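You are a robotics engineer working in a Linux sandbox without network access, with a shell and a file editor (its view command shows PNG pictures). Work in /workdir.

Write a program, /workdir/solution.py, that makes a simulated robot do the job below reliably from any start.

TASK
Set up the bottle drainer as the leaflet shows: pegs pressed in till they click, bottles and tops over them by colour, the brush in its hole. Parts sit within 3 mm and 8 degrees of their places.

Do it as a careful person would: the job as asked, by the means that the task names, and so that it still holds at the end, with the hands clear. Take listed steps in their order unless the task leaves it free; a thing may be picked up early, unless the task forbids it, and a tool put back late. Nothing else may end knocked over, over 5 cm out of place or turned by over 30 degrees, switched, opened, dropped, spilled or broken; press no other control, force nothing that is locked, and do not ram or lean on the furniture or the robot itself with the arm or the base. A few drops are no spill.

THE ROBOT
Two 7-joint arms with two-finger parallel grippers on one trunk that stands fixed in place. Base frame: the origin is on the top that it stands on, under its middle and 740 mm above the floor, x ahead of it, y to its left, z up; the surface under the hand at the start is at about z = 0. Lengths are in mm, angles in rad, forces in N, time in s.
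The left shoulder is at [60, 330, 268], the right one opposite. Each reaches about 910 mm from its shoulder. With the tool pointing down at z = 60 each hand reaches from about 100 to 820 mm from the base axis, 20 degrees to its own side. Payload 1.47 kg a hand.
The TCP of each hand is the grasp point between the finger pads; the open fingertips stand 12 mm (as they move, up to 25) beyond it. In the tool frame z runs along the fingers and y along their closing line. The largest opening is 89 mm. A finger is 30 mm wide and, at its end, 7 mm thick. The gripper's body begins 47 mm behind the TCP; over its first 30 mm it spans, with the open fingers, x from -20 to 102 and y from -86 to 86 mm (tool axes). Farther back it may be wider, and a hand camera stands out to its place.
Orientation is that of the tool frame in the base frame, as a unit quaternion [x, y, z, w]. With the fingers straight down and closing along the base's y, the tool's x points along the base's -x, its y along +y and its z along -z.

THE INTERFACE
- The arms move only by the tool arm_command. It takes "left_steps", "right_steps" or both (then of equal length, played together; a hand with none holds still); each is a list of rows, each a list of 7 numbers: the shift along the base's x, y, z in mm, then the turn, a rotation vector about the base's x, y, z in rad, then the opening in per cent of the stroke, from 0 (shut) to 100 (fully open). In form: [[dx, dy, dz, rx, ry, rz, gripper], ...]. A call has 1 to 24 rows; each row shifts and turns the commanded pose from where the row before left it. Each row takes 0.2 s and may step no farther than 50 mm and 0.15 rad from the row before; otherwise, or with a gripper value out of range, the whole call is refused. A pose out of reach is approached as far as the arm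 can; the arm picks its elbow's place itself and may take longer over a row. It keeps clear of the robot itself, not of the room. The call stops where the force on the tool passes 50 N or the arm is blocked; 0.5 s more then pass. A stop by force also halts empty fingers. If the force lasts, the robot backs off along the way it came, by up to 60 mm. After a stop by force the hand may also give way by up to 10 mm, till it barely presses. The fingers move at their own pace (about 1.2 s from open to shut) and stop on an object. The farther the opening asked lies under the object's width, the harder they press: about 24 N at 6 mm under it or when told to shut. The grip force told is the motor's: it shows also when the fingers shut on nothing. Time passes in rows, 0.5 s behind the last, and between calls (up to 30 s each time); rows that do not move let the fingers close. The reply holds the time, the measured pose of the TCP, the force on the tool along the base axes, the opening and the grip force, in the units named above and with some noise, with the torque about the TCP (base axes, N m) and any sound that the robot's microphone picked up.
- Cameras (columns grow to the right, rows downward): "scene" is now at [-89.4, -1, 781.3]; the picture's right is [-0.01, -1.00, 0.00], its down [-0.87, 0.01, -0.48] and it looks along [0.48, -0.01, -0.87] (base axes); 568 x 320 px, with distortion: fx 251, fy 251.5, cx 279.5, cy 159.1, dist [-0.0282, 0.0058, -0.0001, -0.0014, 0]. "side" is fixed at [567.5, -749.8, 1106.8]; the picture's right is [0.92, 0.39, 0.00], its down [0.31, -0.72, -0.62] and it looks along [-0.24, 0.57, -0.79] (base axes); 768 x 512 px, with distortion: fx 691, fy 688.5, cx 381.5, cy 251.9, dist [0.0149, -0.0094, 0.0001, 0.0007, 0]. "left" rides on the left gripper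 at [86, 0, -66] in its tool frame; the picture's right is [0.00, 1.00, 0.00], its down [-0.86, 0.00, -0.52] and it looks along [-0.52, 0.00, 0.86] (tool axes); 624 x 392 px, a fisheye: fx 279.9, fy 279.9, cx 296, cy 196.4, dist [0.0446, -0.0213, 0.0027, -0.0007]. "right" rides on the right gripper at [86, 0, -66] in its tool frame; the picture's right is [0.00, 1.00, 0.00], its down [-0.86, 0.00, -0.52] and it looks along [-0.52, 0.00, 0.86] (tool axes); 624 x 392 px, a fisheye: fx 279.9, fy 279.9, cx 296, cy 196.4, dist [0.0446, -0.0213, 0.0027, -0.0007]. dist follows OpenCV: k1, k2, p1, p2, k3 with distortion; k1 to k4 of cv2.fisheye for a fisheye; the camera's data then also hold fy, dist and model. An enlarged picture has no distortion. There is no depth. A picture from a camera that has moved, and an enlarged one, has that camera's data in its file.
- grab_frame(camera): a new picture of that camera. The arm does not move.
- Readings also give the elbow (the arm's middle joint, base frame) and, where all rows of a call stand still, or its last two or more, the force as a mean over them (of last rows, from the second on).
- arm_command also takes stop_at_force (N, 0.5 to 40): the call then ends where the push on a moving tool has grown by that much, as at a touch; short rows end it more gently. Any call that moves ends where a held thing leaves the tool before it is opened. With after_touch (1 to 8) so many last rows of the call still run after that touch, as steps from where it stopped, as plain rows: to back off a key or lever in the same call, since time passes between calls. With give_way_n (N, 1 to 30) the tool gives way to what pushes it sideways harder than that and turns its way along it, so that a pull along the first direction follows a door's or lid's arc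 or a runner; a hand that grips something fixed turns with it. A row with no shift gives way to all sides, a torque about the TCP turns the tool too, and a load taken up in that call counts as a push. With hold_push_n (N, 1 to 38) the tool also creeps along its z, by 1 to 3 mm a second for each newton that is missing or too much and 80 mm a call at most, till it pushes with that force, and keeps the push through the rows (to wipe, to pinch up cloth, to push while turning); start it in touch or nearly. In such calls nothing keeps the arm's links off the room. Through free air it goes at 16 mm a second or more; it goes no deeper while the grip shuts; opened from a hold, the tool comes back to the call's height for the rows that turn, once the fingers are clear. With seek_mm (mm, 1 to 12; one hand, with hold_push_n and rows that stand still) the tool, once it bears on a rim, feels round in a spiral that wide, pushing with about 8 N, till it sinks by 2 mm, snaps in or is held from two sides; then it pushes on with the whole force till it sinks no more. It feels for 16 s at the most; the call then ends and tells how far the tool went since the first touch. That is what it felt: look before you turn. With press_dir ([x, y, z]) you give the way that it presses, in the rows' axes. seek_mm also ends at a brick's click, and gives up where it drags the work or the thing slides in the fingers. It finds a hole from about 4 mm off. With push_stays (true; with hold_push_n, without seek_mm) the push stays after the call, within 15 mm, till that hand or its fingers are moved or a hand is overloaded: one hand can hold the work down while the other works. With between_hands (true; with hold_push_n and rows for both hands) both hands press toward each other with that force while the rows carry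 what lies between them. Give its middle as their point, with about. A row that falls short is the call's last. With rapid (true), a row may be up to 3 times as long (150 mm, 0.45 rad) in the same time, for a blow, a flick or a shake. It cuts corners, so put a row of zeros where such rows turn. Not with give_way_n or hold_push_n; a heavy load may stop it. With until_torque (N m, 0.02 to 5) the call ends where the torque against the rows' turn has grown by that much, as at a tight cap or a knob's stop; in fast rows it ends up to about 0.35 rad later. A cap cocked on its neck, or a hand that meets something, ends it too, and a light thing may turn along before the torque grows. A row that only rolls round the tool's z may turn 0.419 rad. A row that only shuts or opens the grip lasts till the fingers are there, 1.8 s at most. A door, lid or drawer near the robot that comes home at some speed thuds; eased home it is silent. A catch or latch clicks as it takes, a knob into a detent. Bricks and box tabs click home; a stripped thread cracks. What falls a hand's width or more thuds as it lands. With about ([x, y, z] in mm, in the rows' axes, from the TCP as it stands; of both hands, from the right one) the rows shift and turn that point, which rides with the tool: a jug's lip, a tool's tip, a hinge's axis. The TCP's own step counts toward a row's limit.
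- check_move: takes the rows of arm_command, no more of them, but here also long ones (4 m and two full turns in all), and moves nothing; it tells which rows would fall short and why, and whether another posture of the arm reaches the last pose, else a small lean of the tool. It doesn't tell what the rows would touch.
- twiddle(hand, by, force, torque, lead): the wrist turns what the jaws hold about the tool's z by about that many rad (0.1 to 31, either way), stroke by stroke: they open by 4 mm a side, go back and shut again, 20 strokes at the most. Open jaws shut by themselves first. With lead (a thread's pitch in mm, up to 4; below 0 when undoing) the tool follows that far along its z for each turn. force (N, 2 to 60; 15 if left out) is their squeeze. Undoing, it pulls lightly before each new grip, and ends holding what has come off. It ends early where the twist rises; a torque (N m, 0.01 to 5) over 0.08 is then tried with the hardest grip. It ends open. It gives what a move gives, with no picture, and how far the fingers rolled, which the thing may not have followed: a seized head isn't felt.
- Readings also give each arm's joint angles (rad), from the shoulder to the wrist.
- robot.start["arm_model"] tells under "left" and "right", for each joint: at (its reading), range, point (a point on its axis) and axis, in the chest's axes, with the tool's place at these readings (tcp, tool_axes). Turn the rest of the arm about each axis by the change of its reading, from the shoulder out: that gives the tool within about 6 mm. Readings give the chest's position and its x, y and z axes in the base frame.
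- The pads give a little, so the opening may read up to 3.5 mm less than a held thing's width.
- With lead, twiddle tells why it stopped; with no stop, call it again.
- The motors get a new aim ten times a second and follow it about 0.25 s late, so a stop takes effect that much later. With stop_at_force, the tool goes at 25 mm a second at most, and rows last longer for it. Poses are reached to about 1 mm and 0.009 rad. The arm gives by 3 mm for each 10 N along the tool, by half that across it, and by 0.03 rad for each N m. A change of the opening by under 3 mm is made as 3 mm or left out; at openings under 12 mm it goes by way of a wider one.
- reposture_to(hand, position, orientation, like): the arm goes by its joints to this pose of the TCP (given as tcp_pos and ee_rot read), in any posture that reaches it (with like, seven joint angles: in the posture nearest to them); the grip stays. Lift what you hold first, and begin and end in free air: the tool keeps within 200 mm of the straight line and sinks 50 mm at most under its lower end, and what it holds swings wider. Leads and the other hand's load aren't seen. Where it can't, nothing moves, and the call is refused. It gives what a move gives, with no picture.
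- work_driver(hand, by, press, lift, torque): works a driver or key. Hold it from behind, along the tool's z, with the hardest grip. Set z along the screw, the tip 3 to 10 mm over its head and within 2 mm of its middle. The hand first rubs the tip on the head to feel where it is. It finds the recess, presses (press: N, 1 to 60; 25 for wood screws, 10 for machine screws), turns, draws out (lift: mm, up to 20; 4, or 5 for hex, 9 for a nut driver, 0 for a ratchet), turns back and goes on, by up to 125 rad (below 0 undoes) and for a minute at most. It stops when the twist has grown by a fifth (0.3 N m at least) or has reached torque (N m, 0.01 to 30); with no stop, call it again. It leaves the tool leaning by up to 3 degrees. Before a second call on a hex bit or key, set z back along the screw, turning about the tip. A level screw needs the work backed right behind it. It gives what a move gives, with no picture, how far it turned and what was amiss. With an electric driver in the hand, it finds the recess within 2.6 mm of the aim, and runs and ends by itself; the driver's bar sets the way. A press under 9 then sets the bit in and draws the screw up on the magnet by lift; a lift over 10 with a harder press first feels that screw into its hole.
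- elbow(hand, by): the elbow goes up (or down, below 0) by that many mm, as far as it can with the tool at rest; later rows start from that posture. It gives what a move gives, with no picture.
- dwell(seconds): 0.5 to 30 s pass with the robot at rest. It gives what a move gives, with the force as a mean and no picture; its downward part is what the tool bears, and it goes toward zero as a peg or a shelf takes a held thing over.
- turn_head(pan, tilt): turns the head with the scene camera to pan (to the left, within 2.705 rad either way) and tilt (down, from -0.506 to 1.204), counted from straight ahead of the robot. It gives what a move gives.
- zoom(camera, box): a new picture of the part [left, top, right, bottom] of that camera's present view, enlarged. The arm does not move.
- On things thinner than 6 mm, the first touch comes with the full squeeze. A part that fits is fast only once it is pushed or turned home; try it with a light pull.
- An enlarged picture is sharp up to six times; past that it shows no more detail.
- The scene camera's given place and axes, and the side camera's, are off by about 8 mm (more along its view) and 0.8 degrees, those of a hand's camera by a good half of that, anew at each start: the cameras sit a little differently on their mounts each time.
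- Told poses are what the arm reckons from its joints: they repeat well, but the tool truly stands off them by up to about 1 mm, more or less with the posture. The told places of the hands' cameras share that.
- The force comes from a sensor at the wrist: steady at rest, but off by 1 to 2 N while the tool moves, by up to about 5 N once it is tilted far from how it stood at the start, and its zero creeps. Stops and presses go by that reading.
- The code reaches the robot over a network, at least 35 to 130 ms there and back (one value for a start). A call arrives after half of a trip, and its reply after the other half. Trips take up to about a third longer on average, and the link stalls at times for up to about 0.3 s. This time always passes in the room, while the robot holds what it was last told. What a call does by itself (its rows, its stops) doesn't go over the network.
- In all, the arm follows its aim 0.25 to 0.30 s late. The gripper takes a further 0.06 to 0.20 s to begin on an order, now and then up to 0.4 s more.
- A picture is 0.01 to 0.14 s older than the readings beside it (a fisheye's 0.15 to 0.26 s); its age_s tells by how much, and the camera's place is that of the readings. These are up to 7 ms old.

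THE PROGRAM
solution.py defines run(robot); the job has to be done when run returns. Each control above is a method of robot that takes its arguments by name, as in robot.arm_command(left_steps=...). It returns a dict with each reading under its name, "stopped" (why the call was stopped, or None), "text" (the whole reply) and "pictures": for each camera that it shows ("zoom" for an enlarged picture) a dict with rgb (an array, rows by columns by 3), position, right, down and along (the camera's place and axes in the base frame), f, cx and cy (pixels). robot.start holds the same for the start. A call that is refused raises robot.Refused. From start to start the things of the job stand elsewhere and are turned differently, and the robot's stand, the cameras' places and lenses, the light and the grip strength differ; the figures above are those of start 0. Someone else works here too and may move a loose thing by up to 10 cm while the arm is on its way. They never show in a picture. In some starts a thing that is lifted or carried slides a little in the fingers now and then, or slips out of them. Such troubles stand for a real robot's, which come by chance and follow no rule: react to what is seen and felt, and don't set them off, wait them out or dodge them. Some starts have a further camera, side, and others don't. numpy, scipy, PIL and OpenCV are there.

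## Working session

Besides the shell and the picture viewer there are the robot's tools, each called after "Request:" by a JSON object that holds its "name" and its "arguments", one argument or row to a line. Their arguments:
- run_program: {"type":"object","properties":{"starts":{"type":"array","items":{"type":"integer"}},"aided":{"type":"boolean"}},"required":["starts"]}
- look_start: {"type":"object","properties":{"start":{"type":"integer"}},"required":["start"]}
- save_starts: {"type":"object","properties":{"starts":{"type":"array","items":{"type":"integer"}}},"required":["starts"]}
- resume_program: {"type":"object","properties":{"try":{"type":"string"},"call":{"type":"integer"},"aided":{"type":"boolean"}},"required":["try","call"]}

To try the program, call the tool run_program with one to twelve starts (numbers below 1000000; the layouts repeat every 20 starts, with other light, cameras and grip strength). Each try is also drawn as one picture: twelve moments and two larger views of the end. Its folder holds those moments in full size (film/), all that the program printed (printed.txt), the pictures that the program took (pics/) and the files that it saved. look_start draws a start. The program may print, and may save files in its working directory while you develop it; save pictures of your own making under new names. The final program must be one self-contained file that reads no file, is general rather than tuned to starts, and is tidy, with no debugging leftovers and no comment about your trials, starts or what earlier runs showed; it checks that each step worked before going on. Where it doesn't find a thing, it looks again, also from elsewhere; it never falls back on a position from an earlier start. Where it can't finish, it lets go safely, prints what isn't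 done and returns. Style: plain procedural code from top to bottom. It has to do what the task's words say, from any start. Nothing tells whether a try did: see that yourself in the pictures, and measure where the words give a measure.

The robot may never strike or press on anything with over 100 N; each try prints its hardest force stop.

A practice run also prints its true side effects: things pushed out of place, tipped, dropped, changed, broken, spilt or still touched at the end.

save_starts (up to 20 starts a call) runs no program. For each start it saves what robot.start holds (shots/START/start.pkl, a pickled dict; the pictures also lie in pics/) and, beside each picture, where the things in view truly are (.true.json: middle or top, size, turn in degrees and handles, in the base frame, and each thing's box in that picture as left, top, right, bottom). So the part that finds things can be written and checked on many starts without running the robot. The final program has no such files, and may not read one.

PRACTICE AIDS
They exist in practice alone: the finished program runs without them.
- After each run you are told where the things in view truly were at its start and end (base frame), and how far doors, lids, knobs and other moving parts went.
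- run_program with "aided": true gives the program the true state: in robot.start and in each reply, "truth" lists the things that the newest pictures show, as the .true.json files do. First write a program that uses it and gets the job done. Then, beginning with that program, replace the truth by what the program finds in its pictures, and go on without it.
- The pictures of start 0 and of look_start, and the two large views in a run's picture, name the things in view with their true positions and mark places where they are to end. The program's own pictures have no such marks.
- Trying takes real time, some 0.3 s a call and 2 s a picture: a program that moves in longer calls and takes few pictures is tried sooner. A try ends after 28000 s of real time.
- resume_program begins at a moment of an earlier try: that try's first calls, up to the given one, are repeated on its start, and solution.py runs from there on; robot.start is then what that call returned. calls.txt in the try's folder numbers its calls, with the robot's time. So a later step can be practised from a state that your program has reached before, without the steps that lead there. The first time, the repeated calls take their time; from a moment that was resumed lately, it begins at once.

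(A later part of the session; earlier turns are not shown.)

```bash
cd /workdir && cat src/f_plan.py
```

```text
# ---------------------------------------------------------------- room to move in

MAP_ORIGIN, MAP_SIZE = np.array([-400, -1100]), (2200, 1400)
HOVER = 125.0                                                       # how low a hand or its load stays between jobs
MARGINS = {1.0: 3.0, 2.5: 1.5, 5.0: 0.7, 10.0: 0.25, 20.0: 0.0}     # room beside the hand, and what it costs


def corner():
    """The table stands in a corner of the room: how far ahead and to the right the hands may go."""
    return JOB["leaflet"]["foot"] + [190, -770, 0] if "leaflet" in JOB else np.array([650.0, -650, 0])


def off_walls(points, tcp, axes):
    """The place nearest to tcp at which the tool's points are clear of the walls."""
    beyond = points @ axes.T + tcp - corner()
    return tcp - [max(beyond[:, 0].max(), 0), min(beyond[:, 1].min(), 0), 0]


def height_map(margin, without=None, fixtures=True):
    """The height of what stands at each millimetre of the table, every thing widened by margin."""
    shapes = []
    if fixtures:
        shapes += [(400, [shoulder(hand)], 66) for hand in HANDS] + [(800, [np.zeros(3)], 45)]
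        shapes += [(800, [corner(), corner() + wall], 30) for wall in ([-1200, 0, 0], [0, 2200, 0])]
    for part in parts_about():
        if part is not without:
            shapes += [(centre[2] + radius * norm(part["axis"][:2]) + 3 * abs(part["axis"][2]) + margin / 2,
                        [centre], radius)
                       for centre, radius in zip(*beads(part, 4))]
    if "base" in JOB:
        shapes.append((BASE_TOP, on_plate(JOB["base"], CORNERS["base"]), 0))
    if "tray" in JOB:
        rim = on_plate(JOB["tray"], CORNERS["tray"] * [0.98, 0.986, 1])
        shapes += [(TRAY_FLOOR, rim, 0)] + [(12, side, 2) for side in zip(rim, np.roll(rim, 1, 0))]
        shapes += [(hole[2], [on_plate(JOB["tray"], hole)], hole[3] + 6) for hole in HOLES["tray"]]
    if "leaflet" in JOB:
        corners = on_plate(JOB["leaflet"], CORNERS["leaflet"])
        for share in np.linspace(0, 1, 20):
            line = corners[:2] + share * (corners[:1:-1] - corners[:2])
            shapes.append((line[0, 2] + 10, [*line, *(corners[2:] + [60, 0, 0])], 12))
    heights = np.zeros(MAP_SIZE, np.float32)
    for height, corners, radius in sorted(shapes, key=lambda shape: shape[0]):
        around = np.array([heading(angle) for angle in np.arange(24) * np.pi / 12]) * (radius + margin - 0.4)
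        outline = ((np.array(corners)[:, None] + around)[..., :2] - MAP_ORIGIN).reshape(-1, 2)
        cv2.fillConvexPoly(heights, cv2.convexHull(np.round(8 * outline).astype(np.int32)), float(height), shift=3)
    return heights


def height_maps(without=None):
    return {margin: height_map(margin, without) for margin in MARGINS}


@functools.lru_cache
def gripper_points(width):
    """Points all over the gripper, in the tool's frame; those on the fingers lie closest together."""
    points = []
    for index, (low, high) in enumerate(gripper_boxes(width)):
        counts = np.ceil((high - low) / (2.5 if index < 6 else 11)).astype(int) + 1
        grid = np.stack(np.meshgrid(*map(np.linspace, low, high, counts)), -1).reshape(-1, 3)
        points.append(grid[np.any((grid == low) | (grid == high), axis=1)])
    return np.vstack(points)


def load_points(hand):
    """Points on a gripper and on what it holds, in the tool's frame."""
    held = ARMS[hand]["held"]
    return np.vstack([gripper_points(round(opening(hand)))] + ([bounds(held, 0)] if held else []))


def map_at(image, places):
    cells = np.clip(np.round(places[..., :2] - MAP_ORIGIN).astype(int), 0, np.array(MAP_SIZE[::-1]) - 1)
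    return image[cells[..., 1], cells[..., 0]]


def depth_in(heights, points, tcp, axes):
    """How far the tool has to rise from a pose for its points to be clear of a height map."""
    places = points @ axes.T + tcp
    return (map_at(heights, places) - places[:, 2]).max()


def cramp(maps, points, tcp, axes):
    """The cost of a pose for want of room."""
    cost = np.inf
    for margin, heights in maps.items():
        if depth_in(heights, points, tcp, axes) > 0.4:
            break
        cost = MARGINS[margin]
    return cost


def hover_over(points, tcp, axes, level):
    """The place straight above tcp at which the lowest of the tool's points is at level."""
    return np.array([*tcp[:2], max(level - (points @ axes[2]).min(), tcp[2])])


# ---------------------------------------------------------------- getting about

PARKED = np.array([-0.14, -1.02, -0.47, 2.23, -0.41, 1.86, -2.42])      # with the elbow behind the shoulder
SHARES = np.linspace(0, 1, 13)


def any_posture(hand, tcp, axes, rise=0.0):
    """Joint angles, at rise above a pose, from which the arm gets down to it; or None."""
    if norm(tcp - 270 * axes[:, 2] - shoulder(hand)) > 720:
        return None
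    for swing in (0, 0.7, -0.7, 1.4, -1.4):
        q = posture(hand, tcp, axes, swing)
        q = None if q is None else inverse(hand, tcp + rise * UP, axes, q)
        if q is not None and np.all(forward(hand, q)[2][3, 1:] > [corner()[1] + 50, 300]):
            return q
    return None


def swing_to(hand, q):
    """The poses that the tool passes as the joints go evenly to q."""
    return [forward(hand, joints(hand) + share * (q - joints(hand)))[:2] for share in SHARES]


def way_to(hand, tcp, axes, q):
    """Poses from the present one to a goal: straight if it is near, else as the joints would swing."""
    start, start_axes = tool_pose(hand)
    near = norm((tcp - start)[:2]) < 220 and abs(q - joints(hand))[[4, 6]].max() < 1.5
    swung = [(start, start_axes)] * len(SHARES) if near else swing_to(hand, q)
    ends = [(start - swung[0][0], turn_between(swung[0][1], start_axes)),
            (tcp - swung[-1][0], turn_between(swung[-1][1], axes))]
    return [(place + (1 - share) * ends[0][0] + share * ends[1][0],
             turn((1 - share) * ends[0][1] + share * ends[1][1]) @ spin) for share, (place, spin) in zip(SHARES, swung)]


def travel(hand, tcp, axes, q, below=None):
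    """Go up, across and down to a pose, in a posture from which the place below it can be reached."""
    park(other(hand))
    start, points, heights = tool_pose(hand)[0], load_points(hand), height_map(25, fixtures=False)
    way = [(off_walls(points, place, spin), spin) for place, spin in way_to(hand, tcp, axes, q)]
    if not ARMS[hand]["held"] and norm((tcp - start)[:2]) > 100:
        heights = np.maximum(heights, length("brush") + TRAY_FLOOR)
    level = max(start[2], tcp[2], *(place[2] + depth_in(heights, points, place, spin) + 20 for place, spin in way))
    way = [(np.array([*place[:2], level]), spin) for place, spin in way]
    poses, onward = way[:1] + way + way[-1:] + [(tcp, axes)], [] if below is None else [(below, axes)]
    if level < 460 and in_reach(hand, poses + onward):
        ARMS[hand]["parked"] = False
        rows = rows_through(hand, poses, 30 if ARMS[hand]["held"] else 45) + rest_rows(hand, 2)
        if not command(hand, rows) or norm(tool_pose(hand)[0] - tcp) > 20:
            raise Trouble(f"the {hand} arm was stopped on its way")
        return
    if "no clear posture" in verdict(hand, [(tcp, axes)] + onward):
        raise Trouble(f"the {hand} arm does not reach there")
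    high = np.array([*tcp[:2], max(tcp[2], 230 + norm(points[points[:, 2] > 0]).max())])
    move(hand, np.array([*start[:2], max(high[2], start[2])]))
    raised = inverse(hand, high, axes, q)
    q = q if raised is None else raised
    if any(norm(off_walls(points, *pose) - pose[0]) > 10 for pose in swing_to(hand, q)):
        raise Trouble(f"the {hand} arm has no room to swing round")
    ARMS[hand]["parked"] = False
    reposture(hand, high, axes, q)
    if not (in_reach(hand, [(tcp, axes)] + onward) and move(hand, tcp, axes)):
        raise Trouble(f"the {hand} arm cannot get down there")


def forearm_clear(hand, drop):
    """Whether the elbow stays well up, and the forearm clear of all things, if the tool goes down by drop."""
    elbow, wrist = forward(hand, joints(hand))[2][3:5]
    line = np.linspace(elbow - (drop / 2 + 50) * UP, wrist - (drop + 50) * UP, 30)
    return line[0, 2] > 220 and np.all(map_at(height_map(60, fixtures=False), line) < line[:, 2])


def raise_elbow(hand, below):
    """Raise the elbow if the arm would otherwise come too low as the tool goes down to a place."""
    tcp, axes = tool_pose(hand)
    if not forearm_clear(hand, tcp[2] - below[2]):
        ARMS[hand]["still"] = False
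        take_reply(hand, order("elbow", hand=hand, by=250))
        if not (forearm_clear(hand, tcp[2] - below[2]) and in_reach(hand, [(below, axes)])):
            raise Trouble(f"the {hand} forearm has no room there")


def park(hand):
    """Fold an arm back to its own side, out of the other's way and of the scene camera's view."""
    if not ARMS[hand]["parked"]:
        x, y, z = tool_pose(hand)[0]
        move(hand, np.array([x, y, max(z, 320)]), step=45)
        if x > 420:
            move(hand, np.array([400, y, max(z, 320)]), step=45)
        reposture(hand, np.array([150.0, SIDE[hand] * 540, 380]), tool_axes(-SIDE[hand] * 1.9), PARKED)
        ARMS[hand]["parked"] = True


# ---------------------------------------------------------------- choosing grasps

YAWS = np.arange(24) * np.pi / 12
HOLD_LOW = {"long peg": 45, "short peg": 17.5, "bottle": 66, "top": 5, "brush": 108}    # fingertips over the foot
HOLD_LYING = {"long peg": range(50, 92, 8), "short peg": np.arange(22, 37, 1.5), "bottle": range(60, 100, 10),
              "top": range(9, 22, 3), "brush": range(120, 146, 8)}                      # their low corner from it


def end_on(held):
    """Whether a part is held by its two ends."""
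    return abs(held["axis"][1]) > 0.5


def finger_corners(width):
    return np.array([[-15, 0, fingertip(width)], [15, 0, fingertip(width)]])


def pinch(held):
    """The opening at which the pads meet a part that lies between them, and the length along which they do."""
    if end_on(held):
        return length(held["kind"]), 8.0
    heights = np.arange(0, length(held["kind"]), 0.5)
    line, radii = held["foot"] + heights[:, None] * held["axis"], radius_at(held["kind"], heights)
    radii = radii[(abs(line[:, 0]) < 15) & (abs(line[:, 2] - fingertip(2 * radii) + 20) < 20)]
    return (2 * radii.max(), 0.5 * np.sum(radii > radii.max() - 0.3)) if len(radii) else (0.0, 0.0)


def standing_holds(kind):
    """Ways to have a standing part between the fingers, as (cost, the part in the tool's frame)."""
    width = 2 * PROFILES[kind][:, 1].max()
    for tilt in (0, 0.25, -0.25, 0.5, -0.5, 0.75, 1.0):
        axis, pad = tool_axes(0, tilt)[2], np.array([-9 * np.clip(2 * tilt, -1, 1), 0, fingertip(width) - 6])
        height = HOLD_LOW[kind] + ((pad - finger_corners(width)) @ axis).max()
        yield 1.5 * abs(tilt), dict(kind=kind, foot=pad - height * axis, axis=axis)


def lying_holds(kind, upright):
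    """The same for a lying part; with upright, only those with which it can be stood up."""
    axis, level, spot = resting_poses(kind, True)[0]
    part, width = dict(kind=kind, foot=level * UP - spot * axis, axis=axis), 2 * PROFILES[kind][:, 1].max()
    if upright:
        ways = itertools.product((-0.66, -0.52, -0.4, 0.7, 0.84, 0.98, 1.12), (np.pi,), HOLD_LYING[kind], (0,))
    else:
        ways = itertools.product((1e-6, 0.35, -0.35, 0.7, -0.7), (0, np.pi), length(kind) * np.linspace(-0.6, 1.6, 45),
                                 (0, 3))
    for tilt, yaw, along, shallow in ways:
        axes, place = tool_axes(yaw + np.pi * (tilt < 0), tilt), part["foot"] + along * axis
        place[2] = max(0.8, place[2] - 12) + shallow
        tcp = place - axes @ [-15 * np.sign(tilt), 0, fingertip(width)]
        yield 0.7 * abs(tilt) * (not upright) + 0.2 * shallow, dict(seen_from(part, tcp, axes), up=axes[2])
    if kind == "short peg" and not upright:
        ways = [(0, aside) for aside in range(-12, 13, 3)] + [(0.4, -12), (0.7, -13), (-0.4, 12), (-0.7, 13)]
        for (tilt, aside), yaw in itertools.product(ways, (np.pi / 2, -np.pi / 2)):
            axes = tool_axes(yaw, tilt)
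            corners = finger_corners(length(kind)) @ axes.T
            tcp = middle_of(part) - axes @ [aside, 0, fingertip(length(kind)) - 6]
            tcp[2] = 0.8 - corners[:, 2].min()
            yield 1 + abs(tilt) + 0.06 * abs(aside), dict(seen_from(part, tcp, axes), up=axes[2])


@functools.lru_cache
def grasps(kind, standing, upright):
    """The sound ways to take a part, as (cost, the part in the tool's frame with the opening to use), best first."""
    found = []
    for cost, held in standing_holds(kind) if standing else lying_holds(kind, upright):
        (span, touch), (centres, radii) = pinch(held), beads(held, 1.5)
        if touch >= (7 if upright else 4) and (end_on(held) or min(gripper_gap(centres, span + 1) - radii) > -0.1):
            for gap, price in ((5, 0),) if standing else ((4.5, 0), (2.5, 0.3), (1.5, 1.2)):
                found.append((cost + price + 0.15 * max(11 - touch, 0), dict(held, span=span, open=span + 2 * gap)))
    return sorted(found, key=lambda grasp: grasp[0])


def frame(first, second):
    third = unit(np.cross(first, second))
    return np.column_stack([first, np.cross(third, first), third])


def line_up(held, goal, axes):
    """The tool's pose that puts a held part at a goal, turned as little as may be from axes."""
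    axes = turn_onto(axes @ held["axis"], goal["axis"]) @ axes
    return goal["foot"] - axes @ held["foot"], axes


def placings(held, goal):
    """Poses of the tool at which a held part is at a goal, or as near above it as the fingers allow."""
    if stands(goal):
        own = frame(held["axis"], np.array([0.0, 1.0, 0.0])).T
        options = [frame(goal["axis"], heading(yaw)) @ own for yaw in YAWS]
    else:
        options = [frame(goal["axis"], UP) @ frame(held["axis"], held["up"]).T]
    tip = (finger_corners(held["span"]) @ options[0][2]).min() - (options[0] @ held["foot"])[2] + goal["foot"][2]
    short = floor_height(middle_of(goal)) + 0.6 - tip
    in_hole, elsewhere = (8.5, 5) if held.get("lifted") else (7.5, 2)
    if short > (in_hole if goal["colour"] == "peg" and stands(goal) else elsewhere):
        return []
    return [(goal["foot"] - axes @ held["foot"] + max(short, 0) * UP, axes) for axes in options]


def easiest(hand, poses, maps, points, level, most=np.inf):
    """The roomiest and least twisted of some poses that the arm reaches, as (cost, tcp, axes, hover, joints)."""
    rated = []
    for tcp, axes in poses if most > 0 else []:
        cost = cramp(maps, points, tcp, axes)
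        if cost < most:
            twist = np.arccos(np.clip(np.cross(UP, axes[:, 1]) @ heading(bearing(hand, tcp)), -1, 1))
            wrist = tcp - 270 * axes[:, 2]
            others = norm((np.array([tcp, wrist]) - shoulder(other(hand)))[:, :2]).min()
            strain = (norm((wrist - shoulder(hand))[:2]) / 250 - 1.55) ** 4 + max(230 - others, 0) / 15
            bother = 0.2 * (np.sum(tool_pose(hand)[1] * axes) < 2.98) + 0.15 * ARMS[hand]["parked"]
            rated.append((cost + 0.06 * twist ** 2 + strain + bother, tcp, axes))
    for cost, tcp, axes in sorted(rated, key=lambda option: option[0]):
        if cost < most and not any(hand == arm and norm(tcp - place) + 30 * norm(axes - spin).sum() < radius
                                   for arm, place, spin, radius in JOB["barred"]):
            hover = hover_over(points, tcp, axes, level)
            q = any_posture(hand, tcp, axes, hover[2] - tcp[2])
            if q is not None:
                return cost, tcp, axes, hover, q
    return None


def best_plan(part, goal, maps):
    """The easiest way to bring a part to a goal with one hand, or None."""
    level, best = max(HOVER, beads(part)[0][:, 2].max() + 30), dict(cost=np.inf)
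    for (cost, held), hand in itertools.product(grasps(part["kind"], stands(part), stands(goal)), HANDS):
        points = gripper_points(round(held["open"]))
        pick = easiest(hand, placings(held, part), maps, points, level, best["cost"] - cost)
        place = pick and easiest(hand, placings(held, goal), maps, points, HOVER, best["cost"] - cost - pick[0])
        if place:
            best = dict(cost=cost + pick[0] + place[0], hand=hand, held=held, pick=pick[1:], place=place[1:])
    return best if "hand" in best else None


def touch_plan(poses, maps):
    """The easiest of some poses for shut fingertips, as (hand, tcp, axes, hover, joints), or None."""
    options = [(easiest(hand, poses, maps, gripper_points(0), HOVER + 20, 4), hand) for hand in HANDS]
    options = sorted((pose[0], hand, pose[1:]) for pose, hand in options if pose)
    return (options[0][1], *options[0][2]) if options else None


def pushers(part):
    """Poses of the shut fingertips on all sides of a lying part, and the direction in which each would push."""
    tip = box_corners([0, 0, fingertip(0)], [15, 7, 0])
    shapes = [(0, 0, 4), (0, 0, 9.3), (0, -0.25, 4), (0, -0.25, 9.3), (0, 0.25, 2), (0.7, 0, 2), (-0.7, 0, 2)]
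    asides, found = length(part["kind"]) * np.linspace(-0.7, 0.7, 13), []
    for yaw, (tilt, lean, level) in itertools.product(YAWS, shapes):
        axes, way = turn(lean * heading(yaw)) @ tool_axes(yaw, tilt), heading(yaw + np.pi / 2)
        tcp = middle_of(part) - fingertip(0) * axes[:, 2] - (length(part["kind"]) / 2 + 16) * way
        tcp[2] = floor_height(middle_of(part)) + level - (tip @ axes[2]).min()
        found += [(tcp + aside * heading(yaw), axes, way) for aside in asides]
    return [np.array(column) for column in zip(*found)]


def pushes(part):
    """Pushes that bring a lying part out of a tight spot, as (tcp, axes, shift), those that gain most room first.

    All are played through at once: the part gives way to the fingertips and to what stands about.
    """
    free = height_map(0.4, part) < floor_height(middle_of(part)) + 2
    room = cv2.GaussianBlur(cv2.distanceTransform(free.astype(np.uint8), cv2.DIST_L2, 0), (0, 0), 1)
    outward, heights = np.dstack([*np.gradient(room)[::-1], 0 * room]), height_map(2, part)
    (tcps, axes, ways), (centres, radii), size = pushers(part), beads(part, 5), length(part["kind"])
    low, high = np.array([-15, -7, fingertip(0) - 15]), np.array([15, 7, fingertip(0)])
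    tips = gripper_points(0)[gripper_points(0)[:, 2] > fingertip(0) - 12][::7] @ axes.transpose(0, 2, 1)
    every, centres = np.arange(len(tcps)), np.tile(centres, (len(tcps), 1, 1))
    gone, stuck, gains, shifts = np.zeros((4, len(tcps)))
    for _ in range(int(size / 3) + 32):
        tcps = tcps + 1.5 * ways
        for finger in (True, False) * 3:
            local = (centres - tcps[:, None]) @ axes
            apart = (local - np.clip(local, low, high)) @ axes.transpose(0, 2, 1)
            depths = radii - (norm(apart) if finger else map_at(room, centres))
            bead, arms = depths.argmax(1), centres - centres.mean(1, keepdims=True)
            normal = unit((apart if finger else map_at(outward, centres))[every, bead] * [1, 1, 0])
            lever = np.cross(arms[every, bead], normal) / (0.3 * size) ** 2
            amount = np.maximum(depths.max(1), 0) / (1 + (0.3 * size * lever[:, 2]) ** 2)
            centres = centres + amount[:, None, None] * (normal[:, None] + np.cross(lever[:, None], arms))
        gone += 1.5 * ((gone > 0) | ((norm(apart) - radii).min(1) < 4.5))
        blocked = (map_at(heights, tips + tcps[:, None]) > tips[..., 2] + tcps[:, 2:]).any(1)
        stuck += (gone > 0) & (blocked | (amount > 0.4))
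        gain = np.minimum(map_at(room, centres) - radii, 12) @ radii ** 3 / np.sum(radii ** 3) - 0.08 * gone
        better = (stuck == 0) & (gone > 9) & (gain > gains)
        gains[better], shifts[better] = gain[better], gone[better]
    starts = tcps - (gone - 1.5)[:, None] * ways
    return [(starts[i], axes[i], shifts[i] * ways[i]) for i in np.argsort(-gains)[:200] if gains[i] > 0]


def push_plan(part):
    """The best push that a hand has room for, as (shift, hand, tcp, axes, hover, joints), or None."""
    maps, without = height_maps(), height_maps(part)
    for tcp, axes, shift in pushes(part):
        poses = [(tcp, spin) for spin in (axes, axes * [-1, -1, 1])
                 if spin[2, 0] > -0.1 and cramp(without, gripper_points(0), tcp + shift, spin) < np.inf]
        plan = touch_plan(poses, maps)
        if plan:
            return shift, *plan
    return None


def stations(part):
    """Clear places at which a part could be put down for another grasp."""
    spots = [middle_of(part) + 60 * heading(angle) for angle in YAWS[::6]] + [middle_of(part)]
    if part["colour"] == "peg" and "tray" in JOB:
        spots = list(on_plate(JOB["tray"], [(55, 60, 0), (-55, 60, 0), (28, -35, 0), (-28, -35, 0)])) + spots
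    if stands(part) and part["kind"] in SUNK:
        return
    heights, poses = height_map(8, part), resting_poses(part["kind"], not stands(part))
    for spot, (axis, level, height) in itertools.product(spots, poses[::max(len(poses) // 12, 1)]):
        floor = floor_height(spot)
        station = dict(part, foot=np.array([*spot[:2], floor + level]) - height * axis, axis=axis)
        corners = bounds(station, 0) * [1, 1, 0]
        if depth_in(heights, corners, floor * UP, np.eye(3)) < 0.5 and np.all(floor_height(corners) == floor):
            yield station


def relay_plan(part, goal, maps):
    """The easiest way to put a part down at a station from which it can be brought to its goal, or None."""
    best = None
    for index, station in enumerate(stations(part) if best_plan(part, part, maps) else []):
        if best and best["onward"] < 1.5 + index / 12:
            break
        onward = best_plan(station, goal, maps)
        plan = onward and (not best or onward["cost"] < best["onward"]) and best_plan(part, station, maps)
        if plan:
            best = dict(plan, onward=onward["cost"], station=station)
    return best
```

```bash
cd /workdir && cat src/g_look.py src/h_hands.py
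```

```text
# ---------------------------------------------------------------- looking about

SEARCH_PLACES = [(310, 320), (310, -280), (140, -200), (140, 200), (140, -480), (140, 480), (330, 0), (500, 400),
                 (500, -400), (330, 560), (330, -560), (480, 0)]
ASIDES = (0, 1.6, -1.6)     # the sides from which a place is looked at, counted from the one far from the arm


def arrive(hand, tcp, axes, q, below=None):
    """Travel to a pose and tell whether the arm got there; if not, that pose is not tried again."""
    held = ARMS[hand]["held"]
    try:
        travel(hand, tcp, axes, q, below)
        raise_elbow(hand, tcp if below is None else below)
    except Trouble:
        if held and not ARMS[hand]["held"]:
            raise
        JOB["barred"].append((hand, tcp if below is None else below, axes, 30))
        return False
    return True


def look_from(hand, tcp, yaw):
    """Bring a hand camera to a view from above, unless the arm's own shoulder would be in the picture's way."""
    axes = tool_axes(yaw)
    tcp = off_walls(load_points(hand), tcp, axes)
    q = any_posture(hand, tcp, axes)
    clear = norm((tcp + axes @ MOUNT_PLACE - shoulder(hand))[:2]) > 120
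    return clear and q is not None and arrive(hand, tcp, axes, q)


def hole_centre(pic, place):
    """The middle of the dark disc that an open hole of the base makes near a place, or None."""
    patch = level_grid(place, 14, 0.2, BASE_TOP)
    red = sample(pic, pic["rgb"][..., 0].astype(np.float32), patch)
    _, _, stats, centres = cv2.connectedComponentsWithStats((red < 0.62 * np.median(red)).astype(np.uint8))
    for (_, _, wide, high, area), centre in zip(stats[1:], centres[1:]):
        size = 0.4 * np.sqrt(area / np.pi)
        if 9 < size < 17 and 0.2 * max(wide, high) < size + 1.2 and in_view(pic, patch).all():
            return patch[0, 0] + [*(0.2 * centre), 0]
    return None


def follow_plate(pic, kind, least=0.6):
    """Bring a known plate's pose up to date from a picture; tell whether it was seen."""
    plate = settle([pic], JOB[kind], PLATE_FREEDOM)
    if plate["score"] < 0.8:
        found = find_plate(pic, kind, JOB[kind]["foot"], 120)
        plate = found if found["score"] > plate["score"] + 0.03 else plate
    if plate["score"] > least:
        JOB[kind] = plate
    return plate["score"] > least


def view_scene():
    """The base and the leaflet as the head's camera sees them."""
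    bases, leaflets = [], []
    for hand in HANDS:
        park(hand)
    for pan, y in ((0, 0), (0.3, 200), (-0.3, -200)):
        order("turn_head", pan=pan, tilt=1.065)
        JOB["lenses"]["scene"] = prepared("scene", order("grab_frame", camera="scene")["pictures"]["scene"])
        middle = np.array([300.0, y, 0])
        bases.append(find_plate(photo("scene", box_corners(middle, [260, 220, 0])), "base", middle, 200))
        leaflets.append(find_leaflet(JOB["lenses"]["scene"]))
        if min(bases[-1]["score"], leaflets[-1]["score"]) > 0.75:
            break
    return [max(plates, key=lambda plate: plate["score"]) for plates in (bases, leaflets)]


def calibrate(hand):
    """Fit a hand camera's mount, and the base, to the holes as seen from four sides; tell whether they agree."""
    seen = []
    for along, height, yaw in ((70, 300, -1.8), (-50, 200, -0.6), (50, 200, 0.6), (-70, 300, 1.8)):
        if look_from(hand, on_plate(JOB["base"], [along, 0, height]), bearing(hand, JOB["base"]["foot"]) + yaw):
            pic = photo(hand, on_plate(JOB["base"], CORNERS["base"]), 12)
            follow_plate(pic, "base", 0.4)
            centres = [(hole, hole_centre(pic, on_plate(JOB["base"], hole))) for hole in HOLES["base"]]
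            seen += [(pic, hole, project(pic, centre)) for hole, centre in centres if centre is not None]
    if len(seen) < 16:
        return False

    def base_at(x):
        return dict(JOB["base"], foot=np.array([*x[6:8], 0]), axis=heading(x[8]))

    def misfit(x):
        return np.ravel([(at_height(mounted(pic, x), pixel, BASE_TOP) - on_plate(base_at(x), hole))[:2]
                         for pic, hole, pixel in seen])

    fit = least_squares(misfit, [*ARMS[hand]["fix"], *JOB["base"]["foot"][:2], azimuth(JOB["base"]["axis"])],
                        x_scale=[1, 1, 1, 0.003, 0.003, 0.003, 1, 1, 0.003], loss="soft_l1", f_scale=0.3)
    if fit.fun.std() > 0.45:
        return False
    ARMS[hand]["fix"], JOB["base"] = fit.x[:6], base_at(fit.x)
    note_wood(mounted(seen[0][0], fit.x), JOB["base"])
    return True


def two_views(place, side, points):
    """Pictures of some points around a place from two directions, as near as may be to side(hand)."""
    for hand in sorted(HANDS, key=lambda hand: norm(place - shoulder(hand)) + 120 * ARMS[hand]["parked"]):
        pics = []
        for yaw in side(hand) + np.array([0.6, -0.6, -1.5, 1.5, 2.4, -2.4]):
            if look_from(hand, np.array([*place[:2], 320]) + 100 * heading(yaw), yaw):
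                pics.append(photo(hand, points))
            if len(pics) == 2:
                return pics
    return []


def look_at(place, aside, slants):
    """Bring what is known about the things around a place up to date."""
    ring = [place + 25 * UP + 170 * heading(angle) for angle in YAWS]
    pics = two_views(place, lambda hand: bearing(hand, place) + aside, ring)
    if not pics:
        return
    for kind in ("base", "tray"):
        if kind in JOB and norm(JOB[kind]["foot"] - place) < 110:
            follow_plate(pics[0], kind)
    for sort in SORTS:
        review_parts(pics, sort)
        if wanted(sort):
            find_parts(pics, sort, place, slants)
    pegs = [middle_of(part) for part in JOB["loose"] if part["colour"] == "peg" and norm(part["foot"] - place) < 220]
    if pegs and "tray" not in JOB:
        tray = max((find_plate(pic, "tray", np.mean(pegs, axis=0), 120) for pic in pics), key=lambda t: t["score"])
        if tray["score"] > 0.6:
            JOB["tray"] = tray


def open_looks(hints):
    """The looks that may turn up a wanted part, as (place, aside), the likeliest first."""
    doubted = [middle_of(part) for part in JOB["loose"] if part.get("doubtful")]
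    if "tray" in JOB and any(missing(sort) for sort in SORTS if sort[0] in SUNK):
        hints = hints + [JOB["tray"]["foot"]]
    looks = [*itertools.product(doubted, ASIDES[::-1]), *itertools.product(hints, ASIDES)]
    looks += [(place, aside) for aside in ASIDES[:3 if any(map(missing, SORTS)) else 1] for place in SEARCH_PLACES]
    return [(np.array([*place[:2], 0.0]), aside) for place, aside in looks]


def search(slants=(0, 0.18, -0.18, 0.4, -0.4)):
    """Look again and again, from elsewhere each time, till all parts are found or no look is left."""
    hints, JOB["hints"], done = JOB["hints"], [], []
    while any(map(wanted, SORTS)):
        looks = [(place, aside) for place, aside in open_looks(hints)
                 if not any(aside == side and norm(place - spot) < 50 for spot, side in done)]
        if not looks:
            break
        done.append(looks[0])
        look_at(*looks[0], slants)
    for part in JOB["loose"]:
        part["doubtful"] = False


def survey():
    """Find the base, the leaflet and all parts, and get both hand cameras calibrated."""
    JOB["base"], JOB["leaflet"] = view_scene()
    rough = JOB["base"]["foot"]
    for hand in ("right", "left"):
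        if not any(calibrate(hand) for _ in range(3)):
            raise Trouble(f"the {hand} camera does not make out the base's holes")
    if norm(JOB["base"]["foot"] - rough) < 30:
        JOB["leaflet"]["foot"] = JOB["leaflet"]["foot"] + JOB["base"]["foot"] - rough
    search(slants=(0,))


# ---------------------------------------------------------------- taking and setting down

def clear_above(hover, axes, points):
    """The place at or over hover at which the tool's points are well above all things near them."""
    return hover + max(depth_in(height_map(12, fixtures=False), points, hover, axes) + 12, 0) * UP


def come_over(hand, tcp, axes, hover, q):
    """Bring an empty hand, wide open so that its camera sees between the fingers, over a pose."""
    set_opening(hand, STROKE)
    if not arrive(hand, clear_above(hover, axes, gripper_points(STROKE)), axes, q, tcp):
        raise Trouble(f"the {hand} hand does not get over that place")


def trim(hand, tcp, axes, point):
    """Take out the arm's slack, so that a point of the tool is right where it is at a pose."""
    for _ in range(5):
        now, now_axes = tool_pose(hand)
        error, lean = tcp + axes @ point - now - now_axes @ point, turn_between(now_axes, axes)
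        if norm(error[:2]) < 0.35 and abs(error[2]) < 1.5 and norm(lean) < 0.008:
            break
        step_by(hand, 0.9 * error - 0.7 * np.cross(lean, axes @ point), 0.7 * lean)


def descend(hand, tcp, axes, point=np.zeros(3)):
    """Go to over a pose and gently down to it; tell whether nothing was in the way."""
    move(hand, np.array([*tcp[:2], tool_pose(hand)[0][2]]), axes)
    ARMS[hand]["zero"] = force(hand)
    if not move(hand, tcp + 16 * UP, axes, step=20, stop_at_force=4):
        return False
    trim(hand, tcp + 16 * UP, axes, point)
    move(hand, np.array([*tool_pose(hand)[0][:2], tcp[2]]), step=2, stop_at_force=4)
    return tool_pose(hand)[0][2] < tcp[2] + 2.2


def ease(hand):
    """Give way to what pushes the tool till it barely presses."""
    for _ in range(8):
        push = norm(load(hand))
        if push < 1.8:
            break
        step_by(hand, 0.5 * load(hand) * min(1, 8 / push))


def rise(hand):
    tcp, axes = tool_pose(hand)
    points = load_points(hand) if ARMS[hand]["held"] else gripper_points(STROKE)
    top = clear_above(hover_over(points, tcp, axes, HOVER), axes, points)
    if top[2] > tcp[2] + 24:
        move(hand, tcp + 24 * UP, step=8)
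    move(hand, top)


def feel_down(hand, tcp, axes, limit):
    """Step down to a little under a pose, giving way to side forces; give the height over it at the end.

    It ends at a click, where the push passes limit(height over the pose), or before the fingers touch down.
    """
    JOB["clicked"] = False
    lowest_tcp = max(floor_height(tcp) + 0.8 - (finger_corners(opening(hand)) @ axes[2]).min(), tcp[2] - 7)
    for _ in range(60):
        (now, now_axes), push = tool_pose(hand), load(hand)
        if JOB["clicked"] or push[2] > limit(now[2] - tcp[2]) or now[2] < lowest_tcp + 0.7:
            break
        if not step_by(hand, [*(0.5 * push[:2] * (norm(push[:2]) > 0.8)), -1.5], 0.7 * turn_between(now_axes, axes)):
            break
    return tool_pose(hand)[0][2] - tcp[2]


def close_look(part, hand, tcp, axes, hover, q):
    """Come over a part, looking at it from two places; give it as it is seen, or None if it has moved."""
    pics = []
    set_opening(hand, STROKE)
    for aside in sorted((70 * axes[:, 1], -70 * axes[:, 1]), key=lambda way: norm(hover + way - tool_pose(hand)[0])):
        place = clear_above(off_walls(gripper_points(STROKE), hover + aside, axes), axes, gripper_points(STROKE))
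        if not pics and inverse(hand, place, axes, q) is not None and arrive(hand, place, axes, q):
            pics.append(photo(hand, bounds(part, 40)))
    come_over(hand, tcp, axes, hover, q)
    pics.append(photo(hand, bounds(part, 40)))
    forget(part)
    pics[:-1] = [pic for pic in pics[:-1] if unhidden(pic, beads(part)[0], part).mean() > 0.6]
    seen = fit_part(pics, part, 0.3)
    if seen["score"] < 0.5:
        JOB["hints"].insert(0, middle_of(part))
        JOB["refuted"].append(middle_of(part))
        JOB["barred"].append((hand, tcp, axes, 12))
        raise Trouble(f"the {part['kind']} is not where it was")
    if "tray" in JOB and over_plate(JOB["tray"], middle_of(seen)) and not stands(seen):
        JOB["tray"] = settle(pics, JOB["tray"], PLATE_FREEDOM / 4, 4)
    if max(norm(seen["foot"] - part["foot"]), norm(middle_of(seen) - middle_of(part))) > 3:
        JOB["loose"].append(seen)
        return None
    return seen


def grip(hand, part, tcp, axes, planned):
    """Go down to a pose and shut the fingers on a part."""
    set_opening(hand, planned["open"])
    JOB["fumbles"] += 1
    if not descend(hand, tcp, axes):
        JOB["barred"].append((hand, tcp, axes, 4 if tool_pose(hand)[0][2] < tcp[2] + 20 else 50))
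        raise Trouble(f"the fingers met something on their way to the {part['kind']}")
    ease(hand)
    set_opening(hand, 0)
    if not -4.5 < opening(hand) - planned["span"] < 2.5:
        set_opening(hand, planned["open"])
        raise Trouble(f"the fingers did not shut on the {part['kind']}")
    JOB["fumbles"], held = 0, seen_from(part, *tool_pose(hand))
    axis = unit(held["axis"] * ([0, 1, 0] if end_on(held) else [1, 0, 1]))
    ARMS[hand]["held"] = dict(planned, foot=middle_of(held) * [1, 0, 1] - axis * length(part["kind"]) / 2, axis=axis,
                              colour=part["colour"], width=opening(hand), lifted=True, home=part, pick=(tcp, axes),
                              planned=planned)


def take(part, plan):
    """Pick a part up as planned; tell whether it was near enough to the plan's place for that."""
    hand, (tcp, axes, *_) = plan["hand"], plan["pick"]
    seen = close_look(part, hand, *plan["pick"])
    if seen:
        spin = turn([0, 0, 0 if stands(part) else azimuth(seen["axis"]) - azimuth(part["axis"])])
        JOB["hints"].insert(0, middle_of(seen))
        grip(hand, seen, middle_of(seen) + spin @ (tcp - middle_of(part)), spin @ axes, plan["held"])
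        JOB["hints"].pop(0)
        rise(hand)
    return bool(seen)


def push_out(part):
    """Push a lying part out of a tight spot with the shut fingertips; tell whether there is a way to."""
    shoved = "tray" in JOB and norm(JOB["tray"]["foot"] - JOB.setdefault("tray_was", JOB["tray"]["foot"])) > 25
    plan = None if shoved or stands(part) else push_plan(part)
    if not plan:
        return False
    shift, hand, tcp, axes, *_ = plan
    seen = close_look(part, *plan[1:])
    if seen:
        JOB["hints"].insert(0, middle_of(seen) + shift)
        JOB["barred"].append((hand, tcp, axes, 12))
        JOB["fumbles"] = 0
        set_opening(hand, 0)
        if descend(hand, tcp + (middle_of(seen) - middle_of(part)) * [1, 1, 0], axes):
            move(hand, tool_pose(hand)[0] + shift, step=2, stop_at_force=3)
        ease(hand)
        rise(hand)
    return True


def follow_held(hand):
    """Look how the held part sits, as it may have slid or swung in the fingers."""
    pic = photo(hand, bounds(carried(ARMS[hand]["held"], *tool_pose(hand)), 12))
    tcp, axes = pic["tool"]
    part = carried(ARMS[hand]["held"], tcp, axes)
    lever = middle_of(part) - (tcp + 12 * axes[:, 2])
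    freedom = np.array([[*(0.7 * axes[:, 0]), 0, 0, 0], [*(0.3 * axes[:, 1]), 0, 0, 0], [*(2 * axes[:, 2]), 0, 0, 0],
                        [0, 0, 5, 0, 0, 0], 0.02 * np.r_[np.cross(axes[:, 1], lever), axes[:, 1]]])
    seen = settle([pic], part, freedom)
    if seen["score"] > 0.5:
        ARMS[hand]["held"] = seen_from(seen, tcp, axes)


def carry_over(hand, goal):
    """Bring the held part over a goal, turned so that the hand has room there."""
    held, maps = ARMS[hand]["held"], height_maps()
    for _ in range(5):
        place = easiest(hand, placings(held, goal), maps, gripper_points(round(held["open"])), HOVER)
        if not place:
            break
        _, tcp, axes, hover, q = place
        points = load_points(hand)
        if arrive(hand, clear_above(hover_over(points, hover, axes, HOVER), axes, points), axes, q, tcp):
            return
    raise Trouble(f"the {held['kind']} cannot be carried there")


def lower(hand, goal, press=False):
    """Lower the held part onto or into a goal and ease the push; give the height that it stays short of it."""
    foot, entry = ARMS[hand]["held"]["foot"], SUNK.get(goal["kind"], 0) * stands(goal)
    tcp, axes = line_up(ARMS[hand]["held"], goal, tool_pose(hand)[1])
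    JOB["clicked"] = False
    if descend(hand, tcp + (entry + 4) * UP, axes, foot) and norm(load(hand)) < 1.5:
        trim(hand, tcp + (tool_pose(hand)[0] - tcp) * UP, axes, foot)
        if entry:
            feel_down(hand, tcp, axes, lambda short: 32 if press and short < 12 else 7)
        else:
            move(hand, tool_pose(hand)[0] - 13 * UP, step=1.2, stop_at_force=2.5)
    short = tool_pose(hand)[0][2] - tcp[2]
    ease(hand)
    return short


def release(hand):
    """Open the fingers a little; give the part where it was left."""
    held, ARMS[hand]["held"] = ARMS[hand]["held"], None
    part = carried({key: held[key] for key in ("kind", "colour", "foot", "axis")}, *tool_pose(hand))
    set_opening(hand, held["open"])
    return part


def withdraw(hand):
    rise(hand)
    set_opening(hand, STROKE)


def true_up(hand, goal):
    """Release a bottle or top at its goal, look where it stands between the fingers, and shift it if it is off."""
    planned = ARMS[hand]["held"]["planned"]
    release(hand)
    for _ in range(3):
        seen = settle([photo(hand, bounds(goal, 25))], goal, np.diag([4, 4, 0.1, 0.01, 0.01, 0]))
        if seen["score"] < 0.5 or norm((middle_of(seen) - middle_of(goal))[:2]) < 1:
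            break
        grip(hand, seen, *line_up(planned, seen, tool_pose(hand)[1]), planned)
        move(hand, tool_pose(hand)[0] + 4 * UP, step=4)
        lower(hand, goal)
        release(hand)


def put_down(hand, goal):
    """Put the held part down at a free place."""
    carry_over(hand, goal)
    follow_held(hand)
    lower(hand, goal)
    JOB["loose"].append(dict(release(hand), score=1.0))
    withdraw(hand)
```

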